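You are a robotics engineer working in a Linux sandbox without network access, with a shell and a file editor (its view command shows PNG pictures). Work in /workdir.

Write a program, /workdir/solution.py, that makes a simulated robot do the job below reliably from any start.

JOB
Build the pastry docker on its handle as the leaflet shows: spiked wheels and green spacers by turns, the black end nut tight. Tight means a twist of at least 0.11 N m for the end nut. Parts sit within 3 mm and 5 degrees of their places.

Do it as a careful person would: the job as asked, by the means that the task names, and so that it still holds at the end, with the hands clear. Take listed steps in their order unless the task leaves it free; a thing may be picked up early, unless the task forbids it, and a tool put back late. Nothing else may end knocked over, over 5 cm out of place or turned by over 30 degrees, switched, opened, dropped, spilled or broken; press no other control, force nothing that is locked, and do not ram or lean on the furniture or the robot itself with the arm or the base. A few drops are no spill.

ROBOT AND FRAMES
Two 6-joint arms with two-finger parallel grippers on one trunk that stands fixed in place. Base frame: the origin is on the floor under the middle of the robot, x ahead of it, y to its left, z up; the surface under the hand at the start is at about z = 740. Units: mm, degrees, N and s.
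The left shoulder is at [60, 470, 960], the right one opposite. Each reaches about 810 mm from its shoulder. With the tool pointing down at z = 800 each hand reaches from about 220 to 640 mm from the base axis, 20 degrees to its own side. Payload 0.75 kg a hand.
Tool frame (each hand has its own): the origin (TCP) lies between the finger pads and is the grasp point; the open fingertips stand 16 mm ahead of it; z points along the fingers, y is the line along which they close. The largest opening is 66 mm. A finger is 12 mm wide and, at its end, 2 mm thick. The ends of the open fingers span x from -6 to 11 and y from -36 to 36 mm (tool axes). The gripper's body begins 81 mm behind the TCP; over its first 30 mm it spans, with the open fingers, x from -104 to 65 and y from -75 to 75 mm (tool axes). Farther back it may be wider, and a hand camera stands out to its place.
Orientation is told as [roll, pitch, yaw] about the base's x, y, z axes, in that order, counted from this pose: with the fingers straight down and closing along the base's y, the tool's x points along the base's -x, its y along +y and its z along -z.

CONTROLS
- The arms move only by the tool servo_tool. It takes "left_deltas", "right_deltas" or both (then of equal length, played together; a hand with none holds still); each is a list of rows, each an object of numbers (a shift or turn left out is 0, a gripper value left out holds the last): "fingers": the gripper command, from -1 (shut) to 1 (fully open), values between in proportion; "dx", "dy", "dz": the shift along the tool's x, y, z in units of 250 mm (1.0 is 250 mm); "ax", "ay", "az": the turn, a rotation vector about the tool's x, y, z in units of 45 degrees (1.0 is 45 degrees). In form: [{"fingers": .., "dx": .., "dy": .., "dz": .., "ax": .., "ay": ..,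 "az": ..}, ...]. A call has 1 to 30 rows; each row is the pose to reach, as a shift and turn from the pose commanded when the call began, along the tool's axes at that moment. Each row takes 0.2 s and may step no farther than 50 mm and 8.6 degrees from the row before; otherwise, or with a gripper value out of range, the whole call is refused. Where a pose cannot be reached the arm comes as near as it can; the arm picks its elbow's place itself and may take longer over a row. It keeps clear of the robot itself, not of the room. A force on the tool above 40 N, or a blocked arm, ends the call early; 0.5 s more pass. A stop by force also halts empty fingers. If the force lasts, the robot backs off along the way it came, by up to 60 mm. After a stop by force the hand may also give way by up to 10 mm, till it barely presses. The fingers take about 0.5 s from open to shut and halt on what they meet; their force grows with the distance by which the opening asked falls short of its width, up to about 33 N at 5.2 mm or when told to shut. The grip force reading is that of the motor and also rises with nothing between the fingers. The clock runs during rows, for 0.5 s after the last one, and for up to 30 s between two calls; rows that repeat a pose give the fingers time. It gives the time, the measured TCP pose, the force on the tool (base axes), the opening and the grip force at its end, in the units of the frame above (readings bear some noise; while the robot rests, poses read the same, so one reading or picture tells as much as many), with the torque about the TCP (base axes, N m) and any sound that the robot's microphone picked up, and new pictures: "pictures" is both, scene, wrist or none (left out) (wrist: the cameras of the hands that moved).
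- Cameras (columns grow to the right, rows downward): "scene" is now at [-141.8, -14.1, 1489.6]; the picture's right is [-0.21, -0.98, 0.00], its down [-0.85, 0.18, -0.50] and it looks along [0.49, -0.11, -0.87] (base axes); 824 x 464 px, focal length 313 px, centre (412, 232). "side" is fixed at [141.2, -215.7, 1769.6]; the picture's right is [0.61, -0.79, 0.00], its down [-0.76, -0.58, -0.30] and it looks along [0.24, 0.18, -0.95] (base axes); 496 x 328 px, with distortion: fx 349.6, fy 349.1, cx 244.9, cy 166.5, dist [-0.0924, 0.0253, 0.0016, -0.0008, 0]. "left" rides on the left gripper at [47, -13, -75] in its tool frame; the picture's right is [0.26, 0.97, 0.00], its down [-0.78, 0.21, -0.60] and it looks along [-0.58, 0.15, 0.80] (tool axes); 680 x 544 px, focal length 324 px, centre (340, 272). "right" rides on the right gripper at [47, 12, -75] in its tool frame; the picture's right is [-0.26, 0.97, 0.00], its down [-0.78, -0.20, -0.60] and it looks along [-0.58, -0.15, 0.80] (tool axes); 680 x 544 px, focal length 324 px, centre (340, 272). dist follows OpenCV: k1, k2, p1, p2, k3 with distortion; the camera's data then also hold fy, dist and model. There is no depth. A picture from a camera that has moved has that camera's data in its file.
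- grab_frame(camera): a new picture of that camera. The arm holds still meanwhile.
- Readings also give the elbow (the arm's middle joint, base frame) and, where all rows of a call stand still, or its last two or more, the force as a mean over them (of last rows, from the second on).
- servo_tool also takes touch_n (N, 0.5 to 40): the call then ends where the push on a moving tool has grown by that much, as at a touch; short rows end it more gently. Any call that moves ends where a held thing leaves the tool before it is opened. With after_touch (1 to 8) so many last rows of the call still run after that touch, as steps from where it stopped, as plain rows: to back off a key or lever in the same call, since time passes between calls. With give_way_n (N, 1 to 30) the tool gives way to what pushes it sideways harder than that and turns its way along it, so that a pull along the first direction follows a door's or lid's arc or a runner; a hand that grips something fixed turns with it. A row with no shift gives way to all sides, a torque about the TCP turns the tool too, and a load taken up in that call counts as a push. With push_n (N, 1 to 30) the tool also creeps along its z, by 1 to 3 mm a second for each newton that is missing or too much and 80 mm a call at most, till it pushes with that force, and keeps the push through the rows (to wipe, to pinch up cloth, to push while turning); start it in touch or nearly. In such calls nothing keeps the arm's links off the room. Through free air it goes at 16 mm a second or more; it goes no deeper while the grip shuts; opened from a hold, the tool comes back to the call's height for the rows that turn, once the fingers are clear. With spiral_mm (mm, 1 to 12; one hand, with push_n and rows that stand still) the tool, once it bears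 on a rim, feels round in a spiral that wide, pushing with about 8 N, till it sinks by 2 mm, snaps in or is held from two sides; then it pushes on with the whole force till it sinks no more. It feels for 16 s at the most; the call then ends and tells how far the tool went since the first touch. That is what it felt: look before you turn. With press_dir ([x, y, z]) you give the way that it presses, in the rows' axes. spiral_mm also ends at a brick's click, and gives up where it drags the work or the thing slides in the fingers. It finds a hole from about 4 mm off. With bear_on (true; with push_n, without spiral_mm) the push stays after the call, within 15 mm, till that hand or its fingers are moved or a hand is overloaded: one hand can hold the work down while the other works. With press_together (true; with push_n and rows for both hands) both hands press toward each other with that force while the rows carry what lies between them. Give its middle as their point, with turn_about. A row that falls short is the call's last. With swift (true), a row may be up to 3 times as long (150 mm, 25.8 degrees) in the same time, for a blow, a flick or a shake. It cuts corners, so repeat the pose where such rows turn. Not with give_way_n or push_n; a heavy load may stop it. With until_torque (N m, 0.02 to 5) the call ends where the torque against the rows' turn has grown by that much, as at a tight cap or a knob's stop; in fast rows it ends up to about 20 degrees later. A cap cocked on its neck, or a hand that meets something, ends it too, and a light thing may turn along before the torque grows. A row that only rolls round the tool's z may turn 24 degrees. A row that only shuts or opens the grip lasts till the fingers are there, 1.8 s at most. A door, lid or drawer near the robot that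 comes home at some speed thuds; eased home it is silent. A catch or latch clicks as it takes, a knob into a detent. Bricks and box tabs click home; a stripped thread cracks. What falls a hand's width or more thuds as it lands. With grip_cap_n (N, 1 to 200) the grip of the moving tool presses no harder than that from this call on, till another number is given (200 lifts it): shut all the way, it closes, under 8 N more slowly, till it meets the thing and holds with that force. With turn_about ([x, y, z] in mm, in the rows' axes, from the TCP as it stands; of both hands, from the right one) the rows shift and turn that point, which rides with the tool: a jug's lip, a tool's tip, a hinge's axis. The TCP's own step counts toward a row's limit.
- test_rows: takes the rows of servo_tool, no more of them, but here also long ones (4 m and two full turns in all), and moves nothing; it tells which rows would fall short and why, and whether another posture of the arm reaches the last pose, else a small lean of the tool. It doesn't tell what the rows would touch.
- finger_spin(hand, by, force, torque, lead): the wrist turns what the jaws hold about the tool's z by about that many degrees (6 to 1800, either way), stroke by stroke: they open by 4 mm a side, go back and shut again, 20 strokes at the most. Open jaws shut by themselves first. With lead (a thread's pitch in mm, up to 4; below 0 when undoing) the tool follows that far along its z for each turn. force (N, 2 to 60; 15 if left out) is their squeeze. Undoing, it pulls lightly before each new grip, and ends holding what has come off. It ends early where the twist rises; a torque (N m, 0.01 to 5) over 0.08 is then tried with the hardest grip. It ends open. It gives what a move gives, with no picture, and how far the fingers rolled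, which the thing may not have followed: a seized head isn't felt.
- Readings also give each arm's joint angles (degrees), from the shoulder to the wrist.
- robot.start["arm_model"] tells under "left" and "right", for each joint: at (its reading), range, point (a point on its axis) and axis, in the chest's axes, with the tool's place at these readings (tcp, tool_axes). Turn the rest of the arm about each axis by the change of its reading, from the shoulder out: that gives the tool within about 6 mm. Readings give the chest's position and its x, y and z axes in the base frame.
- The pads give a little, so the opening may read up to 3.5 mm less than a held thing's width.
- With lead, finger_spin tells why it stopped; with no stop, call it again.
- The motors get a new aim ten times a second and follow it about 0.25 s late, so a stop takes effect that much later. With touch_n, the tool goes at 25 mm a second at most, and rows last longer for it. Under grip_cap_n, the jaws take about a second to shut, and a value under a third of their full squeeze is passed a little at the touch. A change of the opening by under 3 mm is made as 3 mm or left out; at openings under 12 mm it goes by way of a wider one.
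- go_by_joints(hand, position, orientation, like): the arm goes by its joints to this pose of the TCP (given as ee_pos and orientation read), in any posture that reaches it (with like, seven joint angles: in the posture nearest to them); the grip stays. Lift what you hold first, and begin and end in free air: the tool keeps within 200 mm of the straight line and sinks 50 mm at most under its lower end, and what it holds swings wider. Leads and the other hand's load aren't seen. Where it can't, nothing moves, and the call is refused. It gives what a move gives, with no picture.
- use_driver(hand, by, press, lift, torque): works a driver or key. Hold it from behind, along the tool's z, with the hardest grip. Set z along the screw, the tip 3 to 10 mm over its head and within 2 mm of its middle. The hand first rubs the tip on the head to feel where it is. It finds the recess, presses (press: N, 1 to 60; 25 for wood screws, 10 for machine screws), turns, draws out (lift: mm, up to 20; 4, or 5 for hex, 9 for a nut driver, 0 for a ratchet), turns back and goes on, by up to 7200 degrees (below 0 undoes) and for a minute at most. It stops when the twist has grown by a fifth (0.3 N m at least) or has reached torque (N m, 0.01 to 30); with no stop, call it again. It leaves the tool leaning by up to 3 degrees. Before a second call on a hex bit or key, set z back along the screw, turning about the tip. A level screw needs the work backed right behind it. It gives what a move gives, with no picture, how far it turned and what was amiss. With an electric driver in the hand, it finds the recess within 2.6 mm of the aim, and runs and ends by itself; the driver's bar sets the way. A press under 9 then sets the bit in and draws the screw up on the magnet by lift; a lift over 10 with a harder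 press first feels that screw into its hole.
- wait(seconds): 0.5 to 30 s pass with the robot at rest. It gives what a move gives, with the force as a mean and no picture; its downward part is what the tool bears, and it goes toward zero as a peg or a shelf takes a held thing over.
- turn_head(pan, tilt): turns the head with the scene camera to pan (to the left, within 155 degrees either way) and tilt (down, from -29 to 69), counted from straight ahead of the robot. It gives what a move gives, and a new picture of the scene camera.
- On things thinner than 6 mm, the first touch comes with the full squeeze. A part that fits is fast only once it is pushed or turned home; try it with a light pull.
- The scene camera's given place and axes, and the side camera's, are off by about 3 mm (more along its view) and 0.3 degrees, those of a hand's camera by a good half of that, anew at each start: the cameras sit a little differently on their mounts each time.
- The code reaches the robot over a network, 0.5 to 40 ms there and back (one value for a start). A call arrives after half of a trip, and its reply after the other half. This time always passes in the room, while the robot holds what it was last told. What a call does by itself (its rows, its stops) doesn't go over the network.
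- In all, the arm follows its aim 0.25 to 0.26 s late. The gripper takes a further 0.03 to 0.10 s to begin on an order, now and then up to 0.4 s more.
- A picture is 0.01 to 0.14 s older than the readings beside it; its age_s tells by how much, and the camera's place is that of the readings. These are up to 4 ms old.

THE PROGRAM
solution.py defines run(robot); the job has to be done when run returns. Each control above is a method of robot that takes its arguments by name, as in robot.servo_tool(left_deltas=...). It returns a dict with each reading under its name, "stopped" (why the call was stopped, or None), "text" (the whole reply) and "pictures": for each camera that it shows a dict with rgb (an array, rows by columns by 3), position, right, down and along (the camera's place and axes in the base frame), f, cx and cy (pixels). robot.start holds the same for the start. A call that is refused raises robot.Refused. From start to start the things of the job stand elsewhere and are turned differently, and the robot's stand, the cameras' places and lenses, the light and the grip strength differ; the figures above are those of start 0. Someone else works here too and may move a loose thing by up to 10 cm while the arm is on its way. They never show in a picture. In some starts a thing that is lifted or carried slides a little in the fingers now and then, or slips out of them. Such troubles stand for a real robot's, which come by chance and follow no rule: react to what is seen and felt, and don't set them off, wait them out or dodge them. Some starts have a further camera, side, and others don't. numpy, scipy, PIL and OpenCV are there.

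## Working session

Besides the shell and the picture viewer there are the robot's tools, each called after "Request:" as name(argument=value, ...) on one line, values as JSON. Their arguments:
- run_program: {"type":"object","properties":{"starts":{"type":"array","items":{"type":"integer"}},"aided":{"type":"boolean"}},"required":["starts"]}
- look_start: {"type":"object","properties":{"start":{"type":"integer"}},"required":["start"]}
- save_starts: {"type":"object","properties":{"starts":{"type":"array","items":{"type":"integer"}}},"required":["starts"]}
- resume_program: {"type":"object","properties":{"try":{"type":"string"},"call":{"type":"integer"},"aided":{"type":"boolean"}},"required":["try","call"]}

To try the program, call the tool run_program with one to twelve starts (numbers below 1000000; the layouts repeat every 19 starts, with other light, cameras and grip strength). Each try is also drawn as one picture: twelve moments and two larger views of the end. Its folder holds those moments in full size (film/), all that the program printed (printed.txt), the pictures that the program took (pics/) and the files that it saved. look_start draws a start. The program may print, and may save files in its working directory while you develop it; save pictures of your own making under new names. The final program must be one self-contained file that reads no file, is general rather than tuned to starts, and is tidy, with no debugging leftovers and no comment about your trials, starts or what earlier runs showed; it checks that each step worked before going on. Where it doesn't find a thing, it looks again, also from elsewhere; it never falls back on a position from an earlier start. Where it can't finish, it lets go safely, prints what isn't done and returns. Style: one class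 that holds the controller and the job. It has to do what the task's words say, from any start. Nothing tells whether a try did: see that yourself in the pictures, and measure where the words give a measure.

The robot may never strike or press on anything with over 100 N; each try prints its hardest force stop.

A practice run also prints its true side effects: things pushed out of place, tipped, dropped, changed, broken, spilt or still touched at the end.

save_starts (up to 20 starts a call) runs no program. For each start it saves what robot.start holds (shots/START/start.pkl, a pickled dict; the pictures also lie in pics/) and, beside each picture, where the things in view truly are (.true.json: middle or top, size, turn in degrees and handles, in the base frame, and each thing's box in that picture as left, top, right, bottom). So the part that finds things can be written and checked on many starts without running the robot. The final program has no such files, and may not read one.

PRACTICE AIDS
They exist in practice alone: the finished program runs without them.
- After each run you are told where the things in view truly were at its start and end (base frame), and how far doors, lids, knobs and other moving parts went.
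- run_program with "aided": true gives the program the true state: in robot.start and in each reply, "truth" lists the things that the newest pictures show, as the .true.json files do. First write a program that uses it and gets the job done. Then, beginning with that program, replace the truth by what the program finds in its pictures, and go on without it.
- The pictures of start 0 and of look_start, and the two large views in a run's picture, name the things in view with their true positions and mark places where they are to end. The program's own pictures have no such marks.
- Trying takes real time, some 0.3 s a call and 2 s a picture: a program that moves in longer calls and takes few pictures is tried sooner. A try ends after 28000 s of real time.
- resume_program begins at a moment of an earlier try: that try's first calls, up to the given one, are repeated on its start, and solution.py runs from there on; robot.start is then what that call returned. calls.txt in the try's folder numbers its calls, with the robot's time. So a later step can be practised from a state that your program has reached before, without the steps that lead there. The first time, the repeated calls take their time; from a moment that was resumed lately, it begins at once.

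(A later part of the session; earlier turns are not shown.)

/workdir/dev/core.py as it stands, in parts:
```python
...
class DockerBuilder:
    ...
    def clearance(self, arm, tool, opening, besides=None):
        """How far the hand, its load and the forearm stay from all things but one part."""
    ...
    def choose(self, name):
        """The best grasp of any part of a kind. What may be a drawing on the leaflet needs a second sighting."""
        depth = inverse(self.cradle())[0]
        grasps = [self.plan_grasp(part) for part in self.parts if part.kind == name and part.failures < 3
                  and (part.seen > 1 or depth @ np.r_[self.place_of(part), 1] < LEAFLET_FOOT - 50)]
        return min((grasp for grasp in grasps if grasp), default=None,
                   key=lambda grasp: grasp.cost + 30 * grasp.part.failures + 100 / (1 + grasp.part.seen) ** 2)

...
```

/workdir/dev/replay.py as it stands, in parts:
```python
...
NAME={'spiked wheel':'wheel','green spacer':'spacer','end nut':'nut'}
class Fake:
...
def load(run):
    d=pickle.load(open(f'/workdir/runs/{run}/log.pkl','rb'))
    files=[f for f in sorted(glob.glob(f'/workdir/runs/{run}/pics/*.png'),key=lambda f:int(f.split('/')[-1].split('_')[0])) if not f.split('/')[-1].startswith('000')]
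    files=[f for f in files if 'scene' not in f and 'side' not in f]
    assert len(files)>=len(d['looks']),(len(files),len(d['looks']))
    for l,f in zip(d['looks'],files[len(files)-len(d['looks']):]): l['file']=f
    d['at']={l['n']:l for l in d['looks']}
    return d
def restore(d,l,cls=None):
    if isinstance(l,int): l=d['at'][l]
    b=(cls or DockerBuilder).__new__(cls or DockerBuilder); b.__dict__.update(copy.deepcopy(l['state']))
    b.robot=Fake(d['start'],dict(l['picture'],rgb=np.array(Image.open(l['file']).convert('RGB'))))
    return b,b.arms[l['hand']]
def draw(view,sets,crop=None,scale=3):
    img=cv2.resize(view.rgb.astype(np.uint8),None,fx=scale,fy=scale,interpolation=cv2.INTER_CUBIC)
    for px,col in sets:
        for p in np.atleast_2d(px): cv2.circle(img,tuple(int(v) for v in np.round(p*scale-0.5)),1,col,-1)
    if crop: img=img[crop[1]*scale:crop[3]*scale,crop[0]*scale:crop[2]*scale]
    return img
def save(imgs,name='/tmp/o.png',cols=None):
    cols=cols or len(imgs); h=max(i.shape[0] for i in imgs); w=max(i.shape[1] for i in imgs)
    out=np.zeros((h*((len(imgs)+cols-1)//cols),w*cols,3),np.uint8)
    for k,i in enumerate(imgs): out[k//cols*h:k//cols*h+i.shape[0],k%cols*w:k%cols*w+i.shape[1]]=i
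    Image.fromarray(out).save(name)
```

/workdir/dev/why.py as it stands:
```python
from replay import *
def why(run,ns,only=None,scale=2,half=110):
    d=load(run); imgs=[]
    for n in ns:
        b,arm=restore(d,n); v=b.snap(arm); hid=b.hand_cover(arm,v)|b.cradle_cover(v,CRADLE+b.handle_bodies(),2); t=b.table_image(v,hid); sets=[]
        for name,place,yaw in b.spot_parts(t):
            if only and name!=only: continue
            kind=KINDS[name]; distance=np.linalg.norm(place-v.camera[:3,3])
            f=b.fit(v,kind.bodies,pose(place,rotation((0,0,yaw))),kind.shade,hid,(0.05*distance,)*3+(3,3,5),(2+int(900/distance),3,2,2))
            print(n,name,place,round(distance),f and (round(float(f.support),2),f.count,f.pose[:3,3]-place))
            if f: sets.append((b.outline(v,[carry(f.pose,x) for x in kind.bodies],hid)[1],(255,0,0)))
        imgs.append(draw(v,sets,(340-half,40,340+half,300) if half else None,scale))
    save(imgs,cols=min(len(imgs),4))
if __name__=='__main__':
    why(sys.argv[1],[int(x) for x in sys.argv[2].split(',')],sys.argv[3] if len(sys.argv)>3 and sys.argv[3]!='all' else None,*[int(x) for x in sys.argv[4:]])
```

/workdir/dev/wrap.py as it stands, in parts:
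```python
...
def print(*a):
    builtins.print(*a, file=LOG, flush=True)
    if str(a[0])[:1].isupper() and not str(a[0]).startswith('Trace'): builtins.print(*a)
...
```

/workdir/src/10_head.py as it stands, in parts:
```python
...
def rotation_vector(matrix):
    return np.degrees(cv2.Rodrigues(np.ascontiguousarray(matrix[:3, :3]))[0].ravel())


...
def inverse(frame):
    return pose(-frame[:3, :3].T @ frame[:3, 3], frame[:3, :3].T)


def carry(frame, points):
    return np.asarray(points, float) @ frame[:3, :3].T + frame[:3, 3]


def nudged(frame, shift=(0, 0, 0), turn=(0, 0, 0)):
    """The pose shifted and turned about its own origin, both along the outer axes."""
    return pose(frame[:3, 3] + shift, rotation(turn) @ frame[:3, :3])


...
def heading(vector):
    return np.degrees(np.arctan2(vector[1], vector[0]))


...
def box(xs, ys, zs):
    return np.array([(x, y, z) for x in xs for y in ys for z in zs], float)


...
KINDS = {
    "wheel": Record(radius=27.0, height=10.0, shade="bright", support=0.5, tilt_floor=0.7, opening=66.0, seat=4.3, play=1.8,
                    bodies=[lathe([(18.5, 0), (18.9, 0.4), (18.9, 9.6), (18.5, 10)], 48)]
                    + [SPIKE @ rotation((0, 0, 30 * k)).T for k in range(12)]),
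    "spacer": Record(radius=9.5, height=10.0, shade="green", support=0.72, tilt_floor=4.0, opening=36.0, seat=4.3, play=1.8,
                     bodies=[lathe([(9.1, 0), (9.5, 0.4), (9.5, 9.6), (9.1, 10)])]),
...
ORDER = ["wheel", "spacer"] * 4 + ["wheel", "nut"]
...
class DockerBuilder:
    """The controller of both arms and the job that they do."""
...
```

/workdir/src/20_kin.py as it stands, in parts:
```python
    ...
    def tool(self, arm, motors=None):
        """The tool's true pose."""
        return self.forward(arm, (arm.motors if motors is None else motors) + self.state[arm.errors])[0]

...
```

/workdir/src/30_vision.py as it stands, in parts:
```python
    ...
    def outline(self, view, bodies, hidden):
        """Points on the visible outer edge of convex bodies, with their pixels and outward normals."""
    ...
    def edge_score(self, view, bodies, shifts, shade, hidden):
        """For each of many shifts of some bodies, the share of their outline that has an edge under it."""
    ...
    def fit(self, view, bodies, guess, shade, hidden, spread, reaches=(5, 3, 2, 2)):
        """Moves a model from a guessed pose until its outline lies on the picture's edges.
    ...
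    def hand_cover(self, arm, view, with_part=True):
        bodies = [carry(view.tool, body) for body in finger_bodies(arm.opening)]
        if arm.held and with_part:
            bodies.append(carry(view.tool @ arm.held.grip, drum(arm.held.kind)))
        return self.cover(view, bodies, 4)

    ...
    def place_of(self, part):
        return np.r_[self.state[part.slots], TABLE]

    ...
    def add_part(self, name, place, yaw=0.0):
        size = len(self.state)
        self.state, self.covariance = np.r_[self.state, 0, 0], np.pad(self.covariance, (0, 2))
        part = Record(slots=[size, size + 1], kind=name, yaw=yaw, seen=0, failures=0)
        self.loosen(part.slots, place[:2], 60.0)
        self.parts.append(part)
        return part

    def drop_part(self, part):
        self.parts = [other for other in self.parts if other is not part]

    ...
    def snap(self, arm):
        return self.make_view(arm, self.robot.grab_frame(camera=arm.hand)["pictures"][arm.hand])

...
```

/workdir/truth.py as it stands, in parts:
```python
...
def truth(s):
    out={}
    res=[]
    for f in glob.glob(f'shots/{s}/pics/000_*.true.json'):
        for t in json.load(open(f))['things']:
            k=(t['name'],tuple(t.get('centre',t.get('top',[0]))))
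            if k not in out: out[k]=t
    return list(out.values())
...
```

```bash
cd /workdir && sed 's/  */ /g; s/\.0,/,/g; s/\.0\]/]/g' runs/015_start2/log.txt | awk '/^\[20[3-9] |^\[21[0-5] /' | cut -c1-260; python3 dev/why.py 015_start2 206,209,213,215 spacer 2 200
```

```text
[203 t=243] move right 5 to [ 367.3 -149.1 900. ] miss [-2.2 -1. -0.1 -0.4 0.2 -0.1] F [-0.4 -0.7 -5.1] 
[204 t=243] stack wheel True [0, 1]
[204 t=243] PICK spacer [ 290.2 -170.2] right yaw -15 pitch 0 cost 41
[205 t=246] move right 10 to [ 294.4 -171.3 817. ] miss [-0.3 0.2 -0.6 0.1 -0.1 0.1] F [1.5 2.7 4.4] 
[206 t=246] look right at [ 296.2 -171.6 814.8] moved [ 2.2 -0.4 -1.7 -1.5 0.6 0.4] cradle True [-2. -3.5 -0.2] s[-3 -3] map nsw 0.4s
[207 t=247] fingers right 36.0 -> 36.0 0.1 F [-1.1 -1.7 1.4] 
[208 t=251] move right 15 to [ 295.5 -170.4 783.4] miss [ 0.3 1.7 -1.1 -0.6 -0.1 0. ] F [1. 1.6 3.2] 
[209 t=251] look right at [ 285.5 -169.3 784.1] moved [-10.2 -0.6 1.8 1.4 -0. 0.3] cradle True [-3.7 -3.2 -0.6] map nsw 0.4s
[209 t=251] RECOVER
[210 t=252] move right 3 to [ 285.5 -169.3 824.1] miss [-0.7 0.2 -0.4 -0.1 -0.3 0.1] F [-0.6 -1. -5.5] 
[211 t=252] look right at [ 283.9 -169. 824.3] moved [-0.9 0.1 0.6 0.3 0.9 -0.2] cradle True [-4.7 -3.6 -0.7] s[-7 -2] map nsw 0.4s
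[211 t=252] PICK spacer [ 290.8 -169.3] right yaw 0 pitch -22 cost 56
[212 t=254] move right 1 to [ 291.1 -169.3 819.4] miss [ 0.3 0.4 -1.9 -0.1 -0. 0. ] F [-3.9 -6.8 0.9] 
[213 t=254] look right at [ 292. -169.3 817.7] moved [ 0.7 -0.4 0.2 -0. 0.2 0. ] cradle True [-4.5 -3.6 -0.6] s[-7 -2] map nsw 0.4s
[214 t=255] move right 2 to [ 291.1 -169.1 783.4] miss [ 1.6 -0.4 -0.4 -0. -0.3 0.1] F [1.5 2. 4. ] 
[215 t=255] look right at [ 292.7 -169.5 783. ] moved [0. 0. 0. 0. 0. 0.] cradle False [-4.5 -3.6 -0.6] map nsw 0.4s
[215 t=255] RECOVER
206 spacer [ 295. -169.  740.] 157 (0.82, 98, array([-0.43,  0.62, -0.4 ]))
209 spacer [ 297. -168.  740.] 118 (0.65, 118, array([ 5.73, -0.87, -6.71]))
213 spacer [ 290. -169.  740.] 146 (0.88, 120, array([-0.14,  0.55,  0.4 ]))
215 spacer [ 289. -168.  740.] 116 (0.61, 126, array([ 3.53, -1.07, -4.62]))
```

View /tmp/o.png

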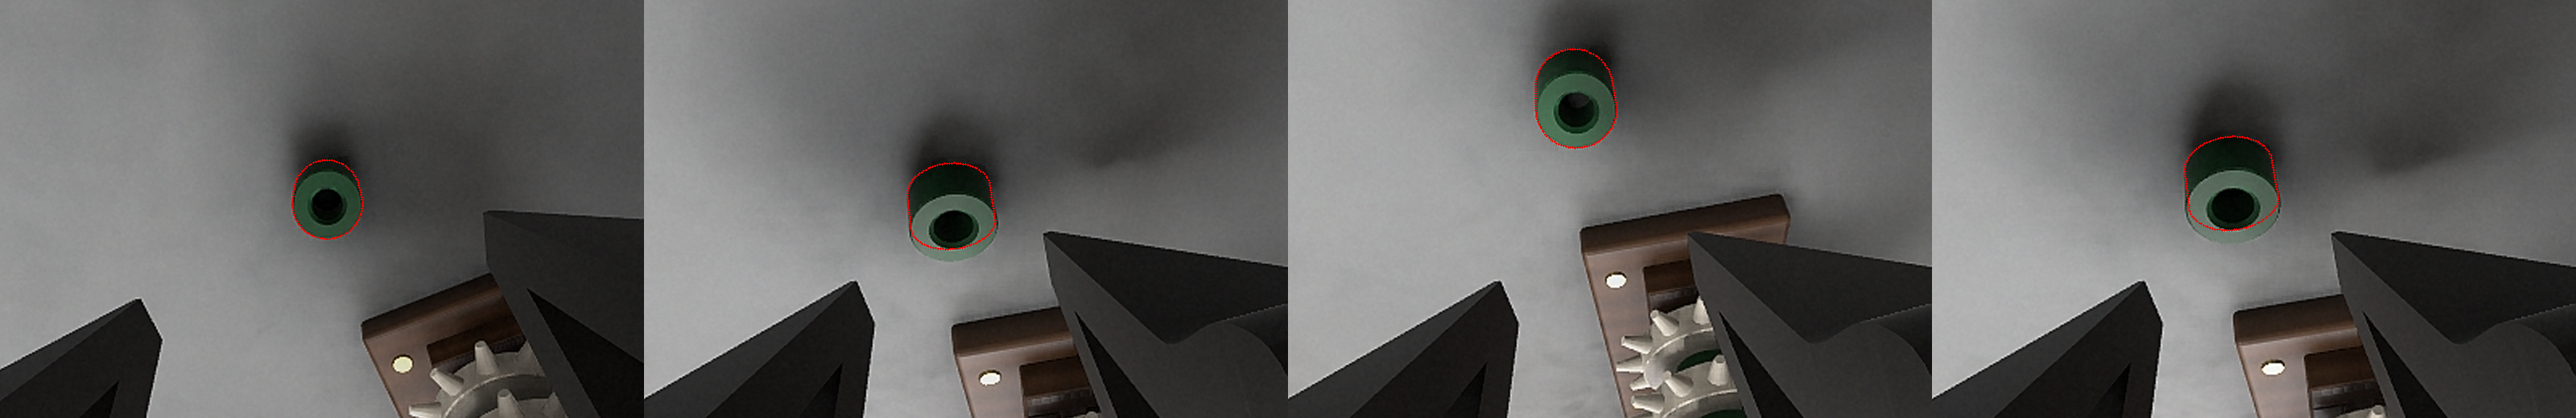

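```bash
cd /workdir && f() { sed 's/  */ /g; s/\.0,/,/g; s/\.0\]/]/g' runs/$1/log.txt; }; f 015_start3 | grep -n "Setback" | head -4; f 015_start3 | grep -B22 -A12 -m1 "Setback" | cut -c1-240; echo; f 015_start1 | grep -B14 -A6 -m1 "Setback" | cut -c1-240
```

```text
288:Setback: the fingers did not close on the wheel.
296:Setback: the wheel is not where it was seen.
303:Setback: the wheel is not where it was seen.
330:Setback: the left arm cannot reach that far.
[222 t=269] picked
[222 t=269] THREAD
[223 t=273] move right 16 to [ 380.9 -103. 897. ] miss [-0.1 -0.3 -0.2 0.1 0.2 -0.1] F [1.9 1.2 2.9] [369, -95, 884]
[224 t=274] move right 1 to [ 381.1 -103.1 897. ] miss [-0.2 -1.1 -1.2 -0.3 0.2 0.1] F [-6.9 -7.7 -0.3] [371, -100, 880]
[225 t=274] held True 0.93 [ 3.4 -0. 16.5] change [ 0.1 0.2 -0.5 -3.2 -1.9 -0.7] opening 17.4
[225 t=274] tip [-2.6 -2. 0. ] True [66. 34.] [([418, -102, 812], 0)]
[226 t=275] move right 3 to [346. -97.5 894.5] miss [ 2.6 0.7 1.2 0.2 -0.3 0.1] F [ 7.4 8.7 -0.7] [338, -93, 880]
[227 t=276] move right 1 to [346. -97.5 893. ] miss [ 1.1 -0.1 -0.3 0.1 -0.2 -0.4] F [5.2 5.6 0.9] [337, -94, 877]
[228 t=276] move right 1 to [346.2 -98.8 882.6] miss [-0.2 0.6 2.2 0.2 0. 0. ] F [-4.9 -3.9 3.6] [335, -95, 869]
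[229 t=278] move right 3 to [346.2 -97.4 862.5] miss [-0.6 1.9 1.7 0.3 -0.1 -0.1] F [2.3 2.9 7.3] [335, -93, 849]
[230 t=279] fingers right 66.0 -> 65.8 0.1 F [-0.7 -1. 0.2] 
[231 t=281] move right 4 to [346.3 -97.7 900. ] miss [-0.6 -2.9 -2.3 -0.1 -0. -0.2] F [-0.5 -0.9 -5.6] 
[232 t=281] stack spacer True [0.81, 0.98]
[232 t=281] PICK wheel [506.7 -35.9] left yaw -52 pitch -36 cost 67
[233 t=282] move right 1 to [ 345.6 -100.6 915. ] miss [-1.4 -1.9 -1.3 -0.1 0.1 0.1] F [-0.8 -1.4 -5.2] 
[234 t=284] move right 11 to [ 270. -340. 980.] miss [ 1. 1.7 1.4 0.4 0.5 -0. ] F [6.3 5. 0.8] 
[235 t=289] move left 19 to [505.2 -33.9 819.5] miss [-2.7 -1.1 1.5 0.1 0.4 0.2] F [-8.4 9.8 2.7] 
[236 t=289] look left at [506.7 -31.5 822.7] moved [ 4.3 3.5 1.8 -0.1 0.1 0.4] cradle True [10.1 -4.7 0.4] w[11 -3] map nnnw 0.4s
[237 t=291] move left 2 to [505. -31.8 783.5] miss [ 0.7 -0.3 1.9 -0.1 -0. 0.2] F [ 1.8 -1.6 3.4] 
[238 t=291] look left at [505.8 -32.3 784.4] moved [ 0.1 -0.1 -1. 0. 0. -0. ] cradle False [10.3 -4.9 0.4] w[11 -3] map nnnw 0.4s
[239 t=292] move left 5 to [505. -31.8 759.5] miss [-0.3 0.9 0.6 0.2 0.3 0.1] F [-7.9 6.6 5.1] 
[240 t=294] fingers left 0 -> 9.2 32.4 F [-3.9 3.7 2.4] 
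Setback: the fingers did not close on the wheel.
[240 t=294] RECOVER
[241 t=295] fingers left 50 -> 49.8 0.1 F [ 1.2 -2.1 1.7] 
[242 t=296] move left 3 to [507.3 -32.1 801.7] miss [-0.8 0.8 -3.6 0.2 0.1 -0.2] F [ 10. -10.6 -5.4] 
[243 t=296] look left at [506.5 -31.4 798.2] moved [0. 0. 0. 0. 0. 0.] cradle False [10.3 -4.9 0.4] map nnnw 0.4s
[243 t=296] PICK wheel [506.6 -33.8] left yaw -52 pitch -36 cost 67
[244 t=298] move left 1 to [505. -31.8 819.5] miss [ 0.2 1.2 -1.8 0.4 0. -0.2] F [-0.7 0.6 -4.7] 
[245 t=298] look left at [505. -30. 818.7] moved [-0.2 0.6 1. 0.1 0. -0.1] cradle True [10.5 -5. 0.4] map nnnw 0.4s
Setback: the wheel is not where it was seen.
[245 t=298] RECOVER
[246 t=300] move left 3 to [505. -30. 858.7] miss [ 0.3 -1.1 -1.6 -0.1 0.1 -0.4] F [-1.3 0.6 -5.1] 
[247 t=300] look left at [505.4 -29.9 855.8] moved [ 0.1 1.3 -1.4 -0.3 -0.1 -0.5] cradle True [ 9.4 -4.3 0.8] map nnw 0.4s
[247 t=300] PICK wheel [506.7 -31.9] left yaw -52 pitch -36 cost 67

[228 t=277] move right 1 to [326.9 33.5 757. ] miss [ 0.4 0.8 1.2 0.4 -0.2 0.1] F [2.6 5.1 3.5] 
[229 t=278] move right 1 to [326.9 33.5 757. ] miss [-0.2 0. 1.2 0.1 -0. 0.1] F [-2.8 -8.1 5.5] 
[230 t=279] fingers right 0 -> 51.2 30.2 F [ -8.2 -15.2 7.3] 
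[231 t=281] move right 4 to [326.9 33.5 792. ] miss [-0.2 -1.1 -2.7 -0.2 0. -0.2] F [ 5.1 10.9 -3.5] [361, -112, 829]
[232 t=281] held True 0.84 [ 4.8 -0.2 16.6] change [ 0.7 -0.2 -1.6 -1. 0.2 -0.2] opening 51.2
[232 t=281] picked
[232 t=281] THREAD
[233 t=284] move right 13 to [ 400.3 -118.2 896.6] miss [-1.2 0.5 -3. 0.2 0.3 -0.1] F [1.7 2.4 3.9] [396, -113, 880]
[234 t=285] move right 1 to [ 401.7 -118.3 896.6] miss [-0. 2.5 -1.5 0.4 -0.4 -0. ] F [ 7.9 8.5 -1.9] [394, -113, 884]
[235 t=285] held False 0.47 [ 4.8 -0.2 16.6] change [0. 0. 0. 0. 0. 0.] opening 51.2
[236 t=286] move right 2 to [ 401.5 -129. 896.6] miss [-1.1 -0.1 0.4 0.2 0. 0.2] F [8.7 9.3 0.3] [393, -126, 885]
[237 t=286] held False 0.5 [ 4.8 -0.2 16.6] change [0. 0. 0. 0. 0. 0.] opening 51.2
[238 t=287] move right 3 to [ 397.5 -106.4 896.6] miss [-1.7 -0.4 -2.5 -0.3 0.4 -0. ] F [-8.4 -9.9 -1.9] [388, -104, 883]
[239 t=287] held False 0.53 [ 4.8 -0.2 16.6] change [0. 0. 0. 0. 0. 0.] opening 51.2
Setback: the wheel and the axle's tip cannot be made out.
[239 t=287] RECOVER
[240 t=288] move right 2 to [ 395.8 -106.7 915. ] miss [-0. 1.2 -0.4 -0.1 -0.1 -0.2] F [-1.5 -1.4 -5.3] [388, -103, 903]
[240 t=288] SET_DOWN
[241 t=292] move right 11 to [371.8 1. 791.5] miss [ 1.4 -2.1 0.4 -0.3 0. 0.3] F [2. 2.6 2.5] [361, -112, 829]
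[242 t=292] look right at [373.2 -1.1 792. ] moved [0. 0. 0. 0. 0. 0.] cradle False [ 1.3 -3.5 0. ] map nsw 0.4s
[242 t=292] held True 0.86 [ 6.2 0.4 17.5] change [ 1.4 0.5 0.9 -1.2 -1.6 3.1] opening 51.2
```

```bash
cd /workdir && f() { sed 's/  */ /g; s/\.0,/,/g; s/\.0\]/]/g' runs/$1/log.txt; }; f 015_start5 | grep -v " move \| fingers " | head -14 | cut -c1-240; f 015_start5 | grep "PICK\|Setback\|SET_DOWN" | head -20 | cut -c1-200
```

```text
[0 t=0] SURVEY
[4 t=4] look left at [293.6 189.8 986.4] moved [ 2.7 -0.8 -2.6 -0.5 -1.3 -0.1] cradle False [-291.9 162.3 6. ] w[3 3] w[4 0] map ww 0.8s
[6 t=7] look left at [399. 129.9 949.9] moved [-0.1 0.6 -0.3 0.3 0. -0.4] cradle False [-291.9 162.3 6. ] w[2 2] w[2 2] map www 0.8s
[8 t=10] look left at [309.7 58.7 959.6] moved [ 1. -1.3 -0.3 -0.1 -0.4 0.1] cradle False [-291.9 162.3 6. ] w[5 2] w[5 1] w[6 0] w[5 0] map wwwww 0.9s
[8 t=10] SURVEY
[12 t=16] look right at [ 287.7 -333.3 994.6] moved [-2. 6.5 4.7 3.4 2.1 0.3] cradle False [-291.9 162.3 6. ] w[0 2] w[1 2] s[-1 3] s[-2 3] s[-2 2] s[-2 3] n[-1 1] map nsssswwwww 0.9s
[14 t=19] look right at [ 418.8 -292.1 953.8] moved [ 0.2 -1. -3.6 -0.1 0.6 -0.2] cradle False [-291.9 162.3 6. ] s[-3 3] s[-4 2] s[259 12] s[299 134] n[-4 2] map nsssssswwwww 0.8s
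[16 t=22] look right at [ 301.5 -151.1 982.7] moved [-0.8 -1.2 3.9 0.6 -0.3 -0.1] cradle True [-2.6 3.5 -0.4] w[0 4] w[-1 4] s[-3 3] s[-4 4] s[-3 4] s[324 66] n[-4 2] map nsssssswwwww 0.9s
[18 t=25] look right at [ 293.7 -158.1 941.7] moved [-0. 0. 1.3 0. 0.1 -0. ] cradle True [-2.5 3.3 -0.4] w[-1 3] s[-4 2] s[-4 4] s[-3 3] s[-4 4] map nsssssswwwww 0.4s
[20 t=26] look right at [ 293.6 -158.1 913.8] moved [-0.1 0.4 0. -0. -0.1 0.1] cradle True [-2.1 3.3 -0.3] s[-4 4] s[-4 2] s[-3 4] map nsssssswwwww 0.4s
[22 t=28] look right at [ 294.1 -158.1 897.2] moved [ 0.3 0.2 0. 0. -0. 0. ] cradle True [-2.1 3.4 -0.3] s[-4 4] s[-4 3] s[-3 4] map nsssssswwwww 0.4s
[22 t=28] PICK wheel [342.1 -62.1] right yaw -5 pitch 0 cost 1
[24 t=31] look right at [347. -60.7 820.5] moved [ 1.9 1.9 1.6 0.4 -0.4 0. ] cradle True [-0.8 4.5 -0.3] w[1 5] w[4 4] map nsssssswwwww 0.4s
[26 t=33] look right at [346.4 -62.5 780.6] moved [-1.4 -1.6 -1. -0.4 0.4 -0.2] cradle True [-2.2 3. -0.3] w[-1 3] w[2 2] map nsssssswwwww 0.4s
[22 t=28] PICK wheel [342.1 -62.1] right yaw -5 pitch 0 cost 1
[39 t=49] PICK spacer [ 398.9 -367.8] right yaw 0 pitch 0 cost 0
[59 t=72] PICK wheel [412.7 99.9] left yaw -32 pitch 0 cost 36
[70 t=87] SET_DOWN
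[77 t=94] PICK wheel [347.7 12.4] right yaw -3 pitch 0 cost 0
[96 t=123] PICK spacer [ 279.9 -335.1] right yaw 0 pitch 0 cost 0
[116 t=145] PICK wheel [451.7 -16.6] right yaw 32 pitch -12 cost 45
[124 t=154] SET_DOWN
[131 t=161] PICK wheel [425.7 -45. ] right yaw 2 pitch 0 cost 0
[150 t=183] PICK spacer [ 376.9 -258. ] right yaw 45 pitch 0 cost 5
[168 t=203] PICK wheel [250.7 -35.4] right yaw 15 pitch 12 cost 46
[177 t=214] SET_DOWN
[183 t=219] PICK wheel [261.3 -30. ] right yaw 15 pitch 0 cost 5
[200 t=237] PICK spacer [ 252.8 -281.6] right yaw 0 pitch 0 cost 20
Setback: the left arm cannot reach that far.
Setback: the left arm cannot reach that far.
Setback: the left arm cannot reach that far.
Setback: the left arm cannot reach that far.
Setback: the left arm cannot reach that far.
Setback: the left arm cannot reach that far.
```

```bash
cd /workdir && cat > dev/t29.py <<'E'
from replay import *
imgs=[]
for run,ns in (('015_start3',(238,243)),('015_start1',(235,237))):
    d=load(run)
    for n in ns:
        imgs.append(np.array(Image.open(d['at'][n]['file']).convert('RGB')))
save(imgs,cols=2)
E
python3 dev/t29.py; ls shots | head -30; ls shots/5 shots/5/pics
```

```text
0
1
10
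11
12
13
14
15
16
17
18
2
3
4
5
6
7
8
9
shots/5:
pics
start.pkl

shots/5/pics:
000_left.json
000_left.png
000_left.true.json
000_right.json
000_right.png
000_right.true.json
000_scene.json
000_scene.png
000_scene.true.json
000_side.json
000_side.png
000_side.true.json
```

View /tmp/o.png

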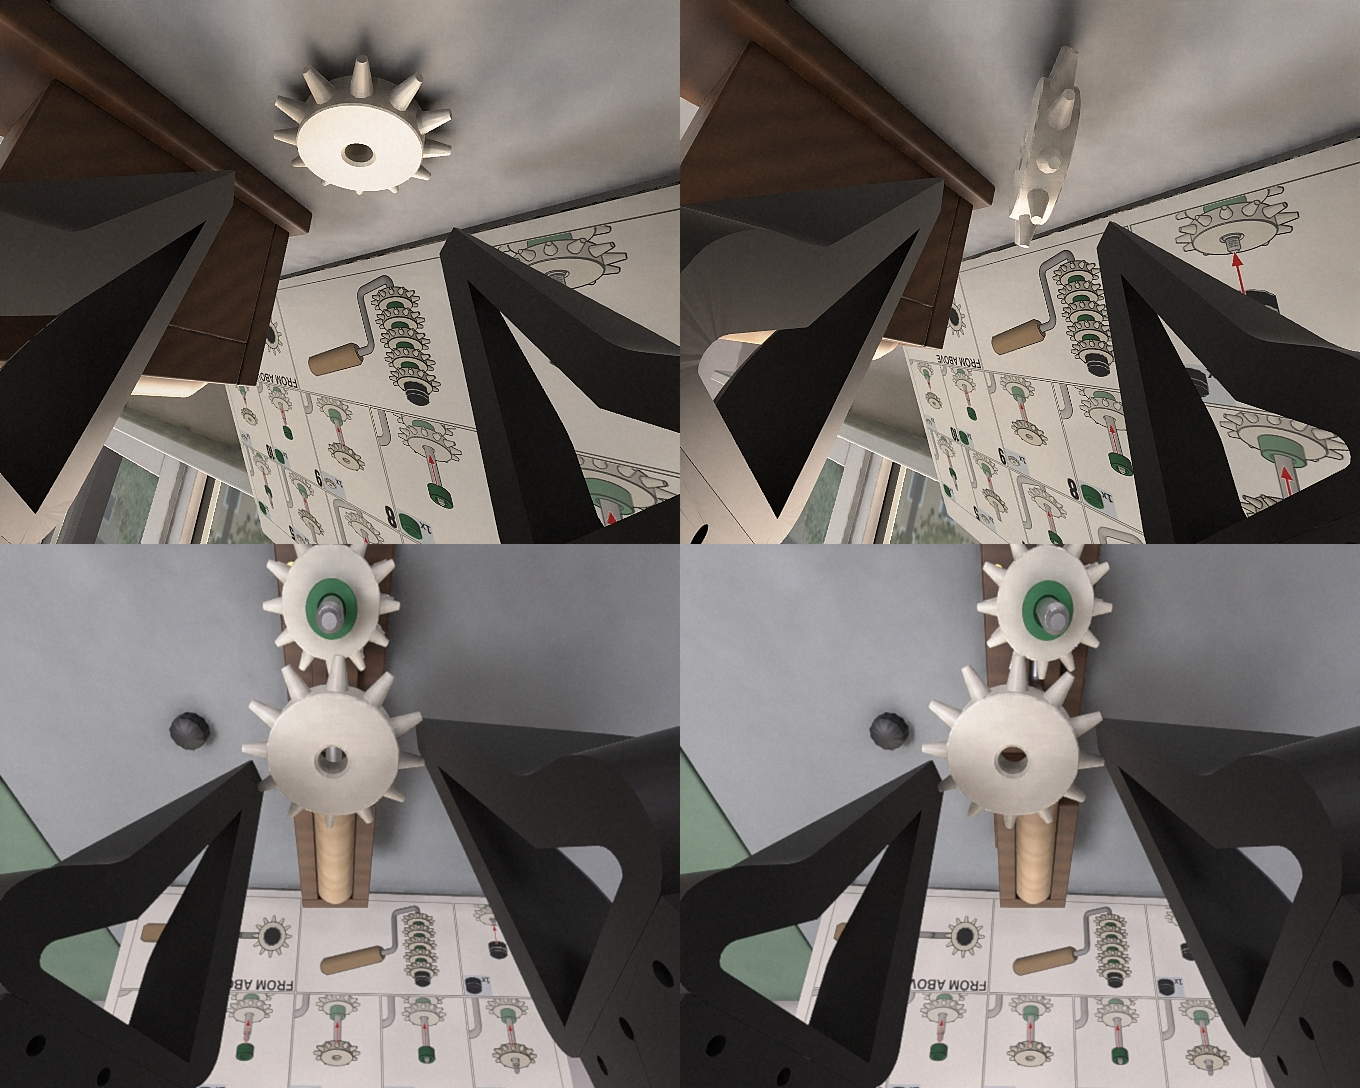

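```bash
cd /workdir && cat > dev/t30.py <<'E'
from replay import *
d=load('015_start1'); imgs=[]
for n in (232,235,237,242):
    b,arm=restore(d,n); v=b.snap(arm); kind=KINDS['wheel']
    hid=b.hand_cover(arm,v,with_part=False); guess=v.tool@arm.held.grip
    across=np.arange(-0.6,0.7,0.3)
    shifts=box(np.arange(-6,6.1,0.3),across,(-2,0,2,4))@v.tool[:3,:3].T
    score=b.edge_score(v,[carry(guess,x) for x in kind.bodies],shifts,'any',hid)
    f=b.fit(v,kind.bodies,nudged(guess,shifts[score.argmax()]),'any',hid,(1.5,1.5,1.5,2,2,3),(4,3,2,2))
    g=inverse(v.tool)@f.pose
    print(n,f.support,score.max(),g[:3,3],rotation_vector(g@inverse(arm.held.grip)))
    f2=b.fit(v,kind.bodies,f.pose,'bright',hid,(2,2,2,8,8,8),(6,4,3,2,2))
    g=inverse(v.tool)@f2.pose
    print('   ',f2.support,g[:3,3],rotation_vector(g@inverse(arm.held.grip)))
    imgs.append(draw(v,[(b.outline(v,[carry(f.pose,x) for x in kind.bodies],hid)[1],(255,0,0)),(b.outline(v,[carry(f2.pose,x) for x in kind.bodies],hid)[1],(0,0,255))],(220,90,460,310),3))
save(imgs,cols=2)
E
python3 dev/t30.py
```

```text
232 0.841897233201581 0.6394951 [ 4.78 -0.16 16.57] [-0.95  0.2  -0.23]
    0.658051689860835 [ 4.95 -0.06 16.15] [-1.35  0.58 -0.32]
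235 0.466403162055336 0.39664245 [ 4.95  0.02 18.73] [1.11 0.26 1.24]
    0.7404580152671756 [ 6.13  0.35 17.54] [-1.67 -1.81  3.22]
237 0.49506903353057197 0.4092572 [ 5.81  0.66 17.49] [-0.27  1.84  1.2 ]
    0.7931034482758621 [ 6.12  0.33 17.59] [-1.51 -1.63  3.36]
242 0.8607350096711799 0.34004867 [ 6.19  0.36 17.46] [-1.16 -1.62  3.09]
    0.7332053742802304 [ 6.28  0.35 17.07] [-1.79 -1.77  3.26]
```

View /tmp/o.png

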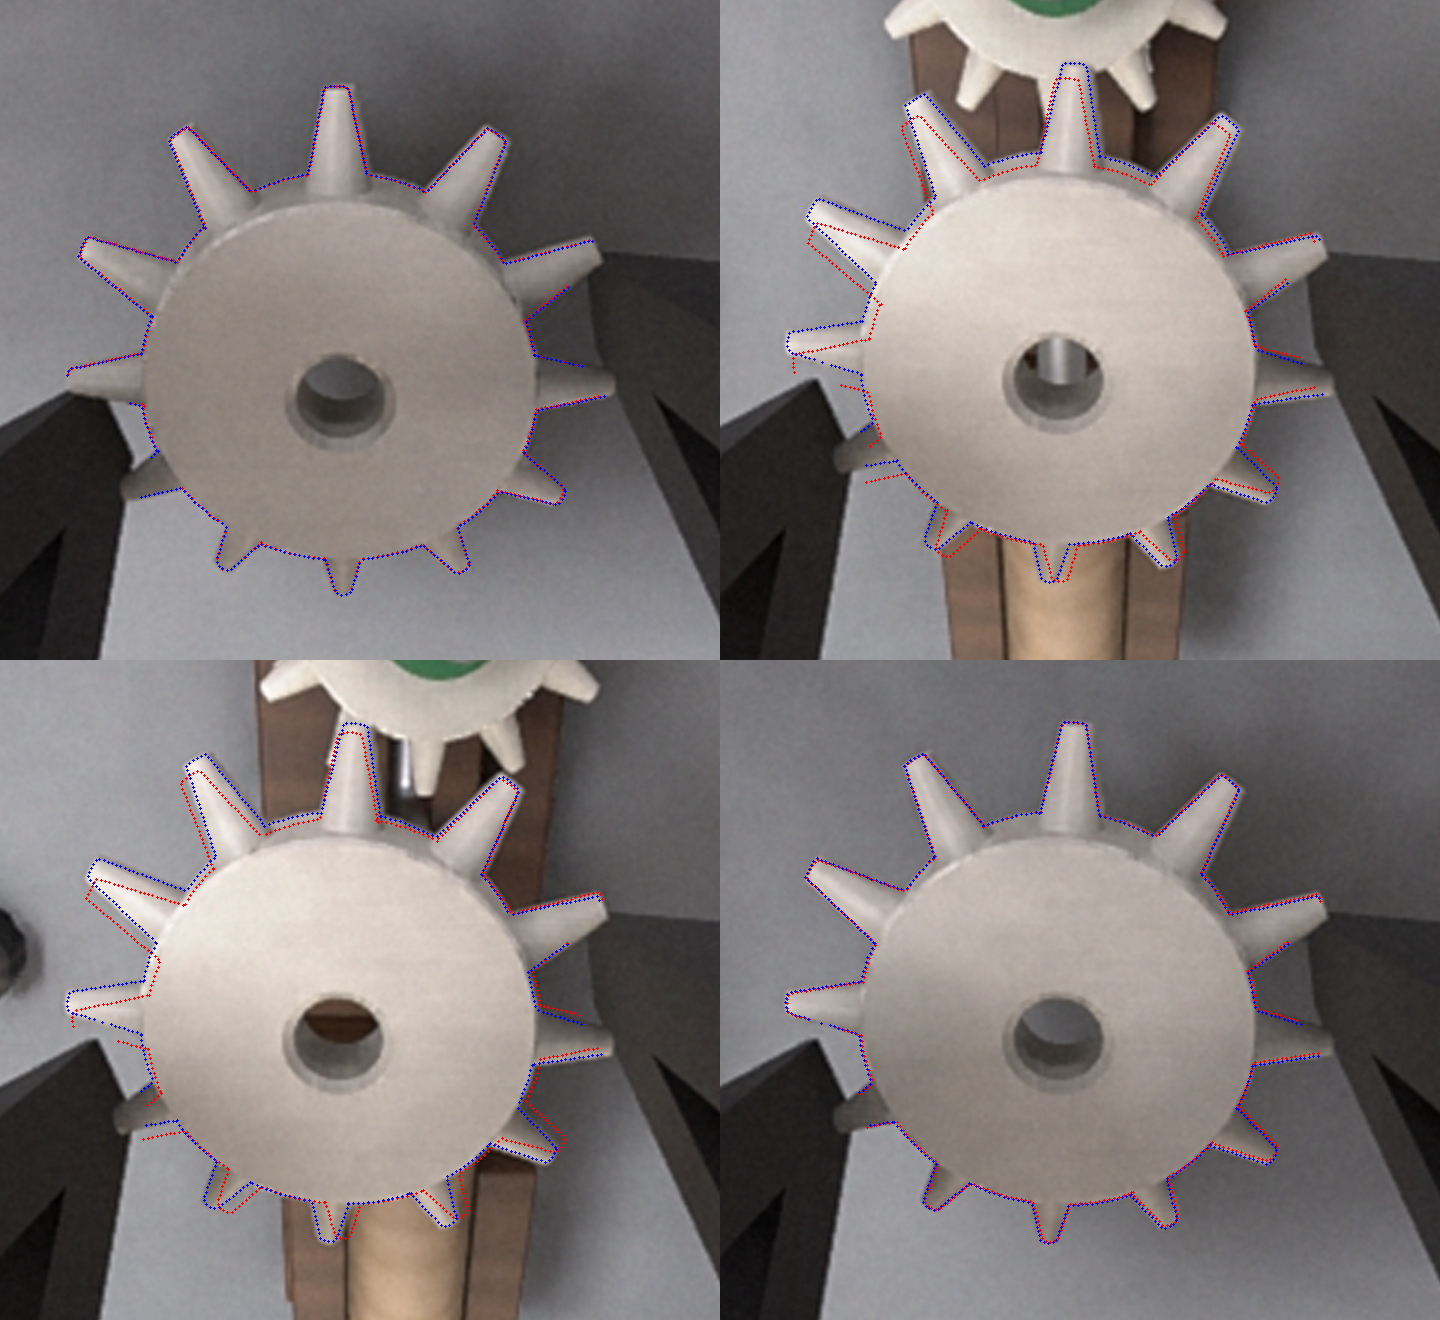

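```bash
cd /workdir && python3 -c "
from PIL import Image
a=Image.open('shots/5/pics/000_scene.png').crop((150,100,650,464)).resize((1000,728),Image.BICUBIC);b=Image.open('shots/5/pics/000_side.png').crop((100,60,400,328)).resize((815,728),Image.BICUBIC)
o=Image.new('RGB',(1815,728));o.paste(a,(0,0));o.paste(b,(1000,0));o.save('/tmp/o.png')"; cat dev/t12.py; cat truth.py | head -30
```

```text
import sys; sys.path.insert(0,'.')
from truth import truth
import pickle, numpy as np
np.set_printoptions(suppress=True,linewidth=220,precision=0)
for s in range(19):
    T=truth(s); d=pickle.load(open(f'shots/{s}/start.pkl','rb'))
    H=[t for t in T if t['name']=='docker handle'][0]; a=np.radians(H['yaw']+90); O=np.array(H['centre'][:2])-83.6*np.array([np.cos(a),np.sin(a)])
    f=lambda n:' '.join(f"({t['centre'][0]:.0f},{t['centre'][1]:.0f})" for t in T if t['name']==n)
    print(s,'axle',O,'| W',f('spiked wheel'),'| S',f('green spacer'),'| N',f('end nut'))
import json,glob
def truth(s):
    out={}
    res=[]
    for f in glob.glob(f'shots/{s}/pics/000_*.true.json'):
        for t in json.load(open(f))['things']:
            k=(t['name'],tuple(t.get('centre',t.get('top',[0]))))
            if k not in out: out[k]=t
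    return list(out.values())
if __name__=='__main__':
    import pickle
    for s in range(19):
        d=pickle.load(open(f'shots/{s}/start.pkl','rb'))
        print('---',s, d['left_ee_pos'], d['right_ee_pos'], d['head pan, tilt'], list(d['pictures']), d['chest position'], d['chest axes'][0])
        T=truth(s)
        for n in sorted(set(t['name'] for t in T)):
            print('  ',n,[ (t['centre'],t['yaw']) if n=='docker handle' else t['centre'] for t in T if t['name']==n], [t['size'] for t in T if t['name']==n][0])
```

View /tmp/o.png

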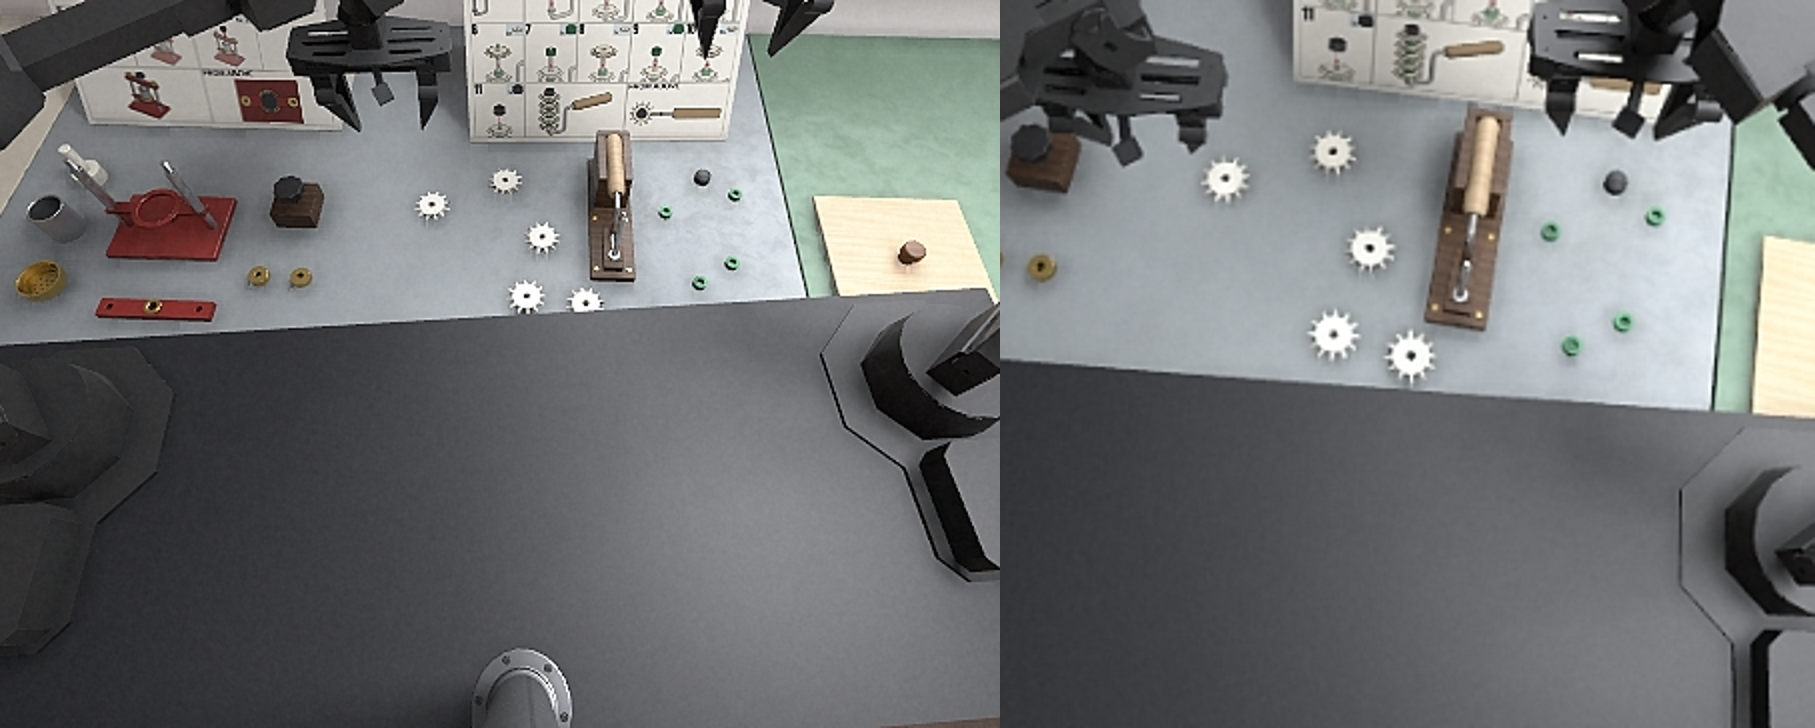

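```bash
cd /workdir && cat > dev/t31.py <<'E'
from replay import *
import os
for run in sorted(os.listdir('runs')):
    if run<'007': continue
    try: d=pickle.load(open(f'runs/{run}/log.pkl','rb'))
    except Exception as e: continue
    last=None; out=[]
    for l in d['looks']:
        a=l['state']['arms'][l['hand']]
        if a.held and a.held.kind=='wheel':
            g=a.held.grip
            out.append(f"{l['n']}:{a.opening:.1f}/{(heading(g[:3,0]))%30:.0f}/{np.degrees(np.arctan2(g[0,2],-g[2,2])):.0f}")
    print(run,' '.join(out))
d=load('015_start3')
print([t for t in d['at'][243]['truth'] if t['name']=='spiked wheel'][-2:])
E
python3 dev/t31.py
```

```text
007_start0 36:51.2/15/0 39:51.2/14/1 84:51.2/15/-0 86:51.2/16/-0 106:51.2/15/-0 108:51.2/15/-0 152:51.2/16/-12 154:51.2/17/-12 170:51.2/15/-0 173:51.2/14/0 214:51.2/15/-12 216:51.2/16/-12 232:51.2/15/-0 235:51.2/15/-0 271:51.5/15/0 274:51.2/13/0
007_start1 33:51.2/15/12 35:51.2/15/12 47:51.2/15/0 50:51.2/15/0 86:51.6/15/-12 88:51.6/14/-12 106:51.2/15/-0 109:51.2/15/-1 145:51.2/15/-0 147:51.2/15/0 165:51.2/15/-0 168:51.2/14/-0 202:51.2/16/0 204:51.2/16/0 221:51.2/15/-1 224:51.2/15/-1 275:51.2/13/-23 277:51.2/14/-22 295:51.2/15/-0 298:51.2/15/-1
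008_start1 
009_start1 
010_start1 
011_start1 
012_start1 
013_start1 
014_start1 
015_start1 33:51.2/15/12 35:51.2/16/12 50:51.2/15/-0 53:51.2/14/0 88:51.2/15/-12 90:51.2/15/-12 108:51.2/15/-0 111:51.2/14/0 147:51.2/15/0 149:51.2/15/0 165:51.2/15/-0 168:51.2/15/0 210:51.2/15/-0 212:51.2/14/-0 232:51.2/15/-0 235:51.2/15/-0 237:51.2/15/-0 239:51.2/15/-0 242:51.2/15/-0 257:51.2/15/0 260:51.2/14/0 313:51.2/13/-22 315:51.2/13/-22 329:51.2/15/-0 332:51.2/16/-0
015_start2 32:51.3/15/0 34:50.7/15/0 41:50.7/15/-0 78:51.3/15/-0 80:51.3/15/-0 117:51.3/15/0 119:51.3/15/0 136:51.3/15/-0 138:51.3/15/-0 173:52.2/15/0 175:51.3/15/-1 192:51.3/15/-0 194:51.3/15/0
015_start3 32:51.1/15/-0 35:51.1/15/0 73:51.1/15/0 75:51.1/16/1 90:51.2/15/0 93:51.2/16/0 131:51.0/15/0 133:51.0/15/1 148:51.2/15/0 151:51.2/13/1 188:51.2/16/-12 190:51.2/16/-11 203:51.2/15/0 206:51.2/15/0
015_start5 30:51.3/15/0 32:51.3/15/-0 70:51.0/15/0 72:51.0/15/0 87:51.3/15/-0 90:51.0/15/0 124:51.3/16/-12 126:51.3/16/-12 141:51.3/15/-0 143:51.3/15/0 177:51.3/15/12 179:51.3/16/12 191:51.3/15/-0 193:51.3/15/-0
[{'name': 'spiked wheel', 'centre': [335.0, -93.0, 799.0], 'size': [54.0, 54.0, 10.0], 'yaw': 48.0, 'tilt': 0, 'foot_top_z': [794.0, 804.0]}, {'name': 'spiked wheel', 'centre': [495.0, -27.0, 767.0], 'size': [54.0, 54.0, 10.0], 'yaw': -51.0, 'tilt': 90, 'foot_top_z': [729.0, 805.0]}]
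```

```bash
cd /workdir && cat > dev/t32.py <<'E'
from replay import *
from truth import truth
def world(s,stack=0):
    d=pickle.load(open(f'shots/{s}/start.pkl','rb')); T=truth(s)
    b=DockerBuilder(Fake(d))
    H=[t for t in T if t['name']=='docker handle'][0]; a=np.radians(H['yaw']+90)
    b.state[12:15]=np.r_[np.array(H['centre'][:2])-83.6*np.array([np.cos(a),np.sin(a)]),H['yaw']+90]; b.cradle_found=True
    for t in T:
        if t['name'] in NAME: b.add_part(NAME[t['name']],np.array(t['centre'],float),t['yaw']).seen=2
    b.stack=ORDER[:stack]
    return b
if __name__=='__main__':
  for s in range(19):
    b=world(s); out=[]
    for name in ORDER:
        g=b.choose(name)
        if g is None:
            out.append(f'NONE {name} '+str([b.place_of(p)[:2] for p in b.parts if p.kind==name])); b.drop_part([p for p in b.parts if p.kind==name][0])
        else:
            p=b.place_of(g.part)
            if not g.direct or g.cost>25: out.append(f"{name[0]}({p[0]:.0f},{p[1]:.0f}){g.arm.hand[0]} y{g.yaw:.0f} p{g.pitch} r{b.clearance(g.arm,g.tool,KINDS[name].opening,g.part):.0f}")
            b.drop_part(g.part)
        b.stack.append(name)
    print(s,' | '.join(out))
E
python3 dev/t32.py
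```

```text
0 w(344,59)l y-32 p0 r43 | w(441,111)l y-36 p0 r55 | w(469,-26)r y38 p-12 r15 | w(534,80)l y-42 p-12 r27
1 w(336,144)l y-28 p0 r74 | w(451,119)l y-31 p0 r47 | w(250,-32)r y7 p0 r4 | w(428,5)r y24 p-12 r28 | s(238,-252)r y30 p22 r17 | w(531,45)l y-42 p-22 r35
2 w(453,63)l y-23 p0 r58 | w(312,86)l y-21 p0 r63 | s(298,-167)r y15 p-22 r17 | w(504,-44)r y54 p-12 r15
3 w(422,190)l y-23 p0 r28 | w(425,97)l y-17 p0 r21 | w(409,11)r y16 p-12 r22 | s(288,-154)r y90 p-12 r15 | w(496,-31)l y-52 p-36 r16
4 w(254,50)r y-11 p0 r7 | w(429,156)l y-19 p0 r52 | s(286,-164)r y-15 p0 r5 | w(531,-21)l y-36 p-36 r17
5 w(411,97)l y-33 p0 r58 | w(451,-16)r y32 p-12 r41 | w(246,-36)r y15 p12 r14 | NONE wheel [array([ 229., -117.])]
6 w(370,48)l y-26 p0 r67 | w(532,99)l y-37 p-12 r51 | w(459,1)l y-20 p-22 r28 | s(411,-190)r y75 p-22 r17 | w(548,-19)l y-56 p-36 r38 | n(596,-317)r y45 p-12 r19
7 w(394,124)l y-21 p0 r94 | w(544,25)l y-27 p-30 r67 | n(556,-204)r y90 p-12 r12
8 w(321,116)l y-21 p0 r72 | s(508,-284)r y90 p0 r6 | w(445,96)l y-29 p0 r67 | s(218,-242)r y15 p30 r15 | w(521,14)l y-20 p-30 r53
9 s(251,-297)r y0 p0 r7 | w(428,113)l y-14 p0 r26 | s(454,-248)r y90 p0 r6 | w(443,23)l y-23 p-12 r68 | s(204,-384)r y0 p30 r8 | w(229,-44)r y11 p22 r14
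10 w(314,108)l y-15 p0 r66 | w(438,97)l y-39 p0 r76 | s(355,-219)r y60 p0 r7 | w(539,13)l y-25 p-30 r23
11 s(533,-394)r y-90 p0 r10 | w(426,63)l y-30 p0 r65 | s(368,-303)r y90 p0 r4 | w(227,3)l y-17 p30 r23 | n(504,-283)r y90 p-12 r15
12 w(443,202)l y-45 p0 r20 | w(440,47)l y-57 p0 r17 | w(228,158)l y-19 p30 r23 | NONE spacer [array([ 207., -103.])] | NONE wheel [array([222.,  10.])] | n(450,-193)r y30 p-12 r14
13 w(493,187)l y-32 p-12 r16 | s(585,-242)r y45 p-12 r15 | w(518,51)l y-22 p-22 r24 | s(334,-168)r y45 p-12 r11 | w(241,76)l y-20 p22 r23
14 w(396,110)l y-12 p0 r42 | w(455,28)l y-15 p-12 r99
15 w(489,168)l y-31 p0 r42 | s(250,-210)r y0 p0 r6 | w(496,1)l y-42 p-22 r58
16 w(319,71)l y-31 p0 r71 | w(550,107)l y-41 p-12 r28 | w(520,8)l y-38 p-30 r61
17 w(373,107)l y-18 p0 r55 | w(429,5)l y-27 p-12 r59 | w(514,-49)r y38 p-12 r12
18 w(331,96)l y-32 p0 r54 | w(423,70)l y-16 p0 r67 | w(476,215)l y-39 p0 r56 | s(328,-119)r y15 p0 r3 | w(576,24)l y-45 p-36 r15
```

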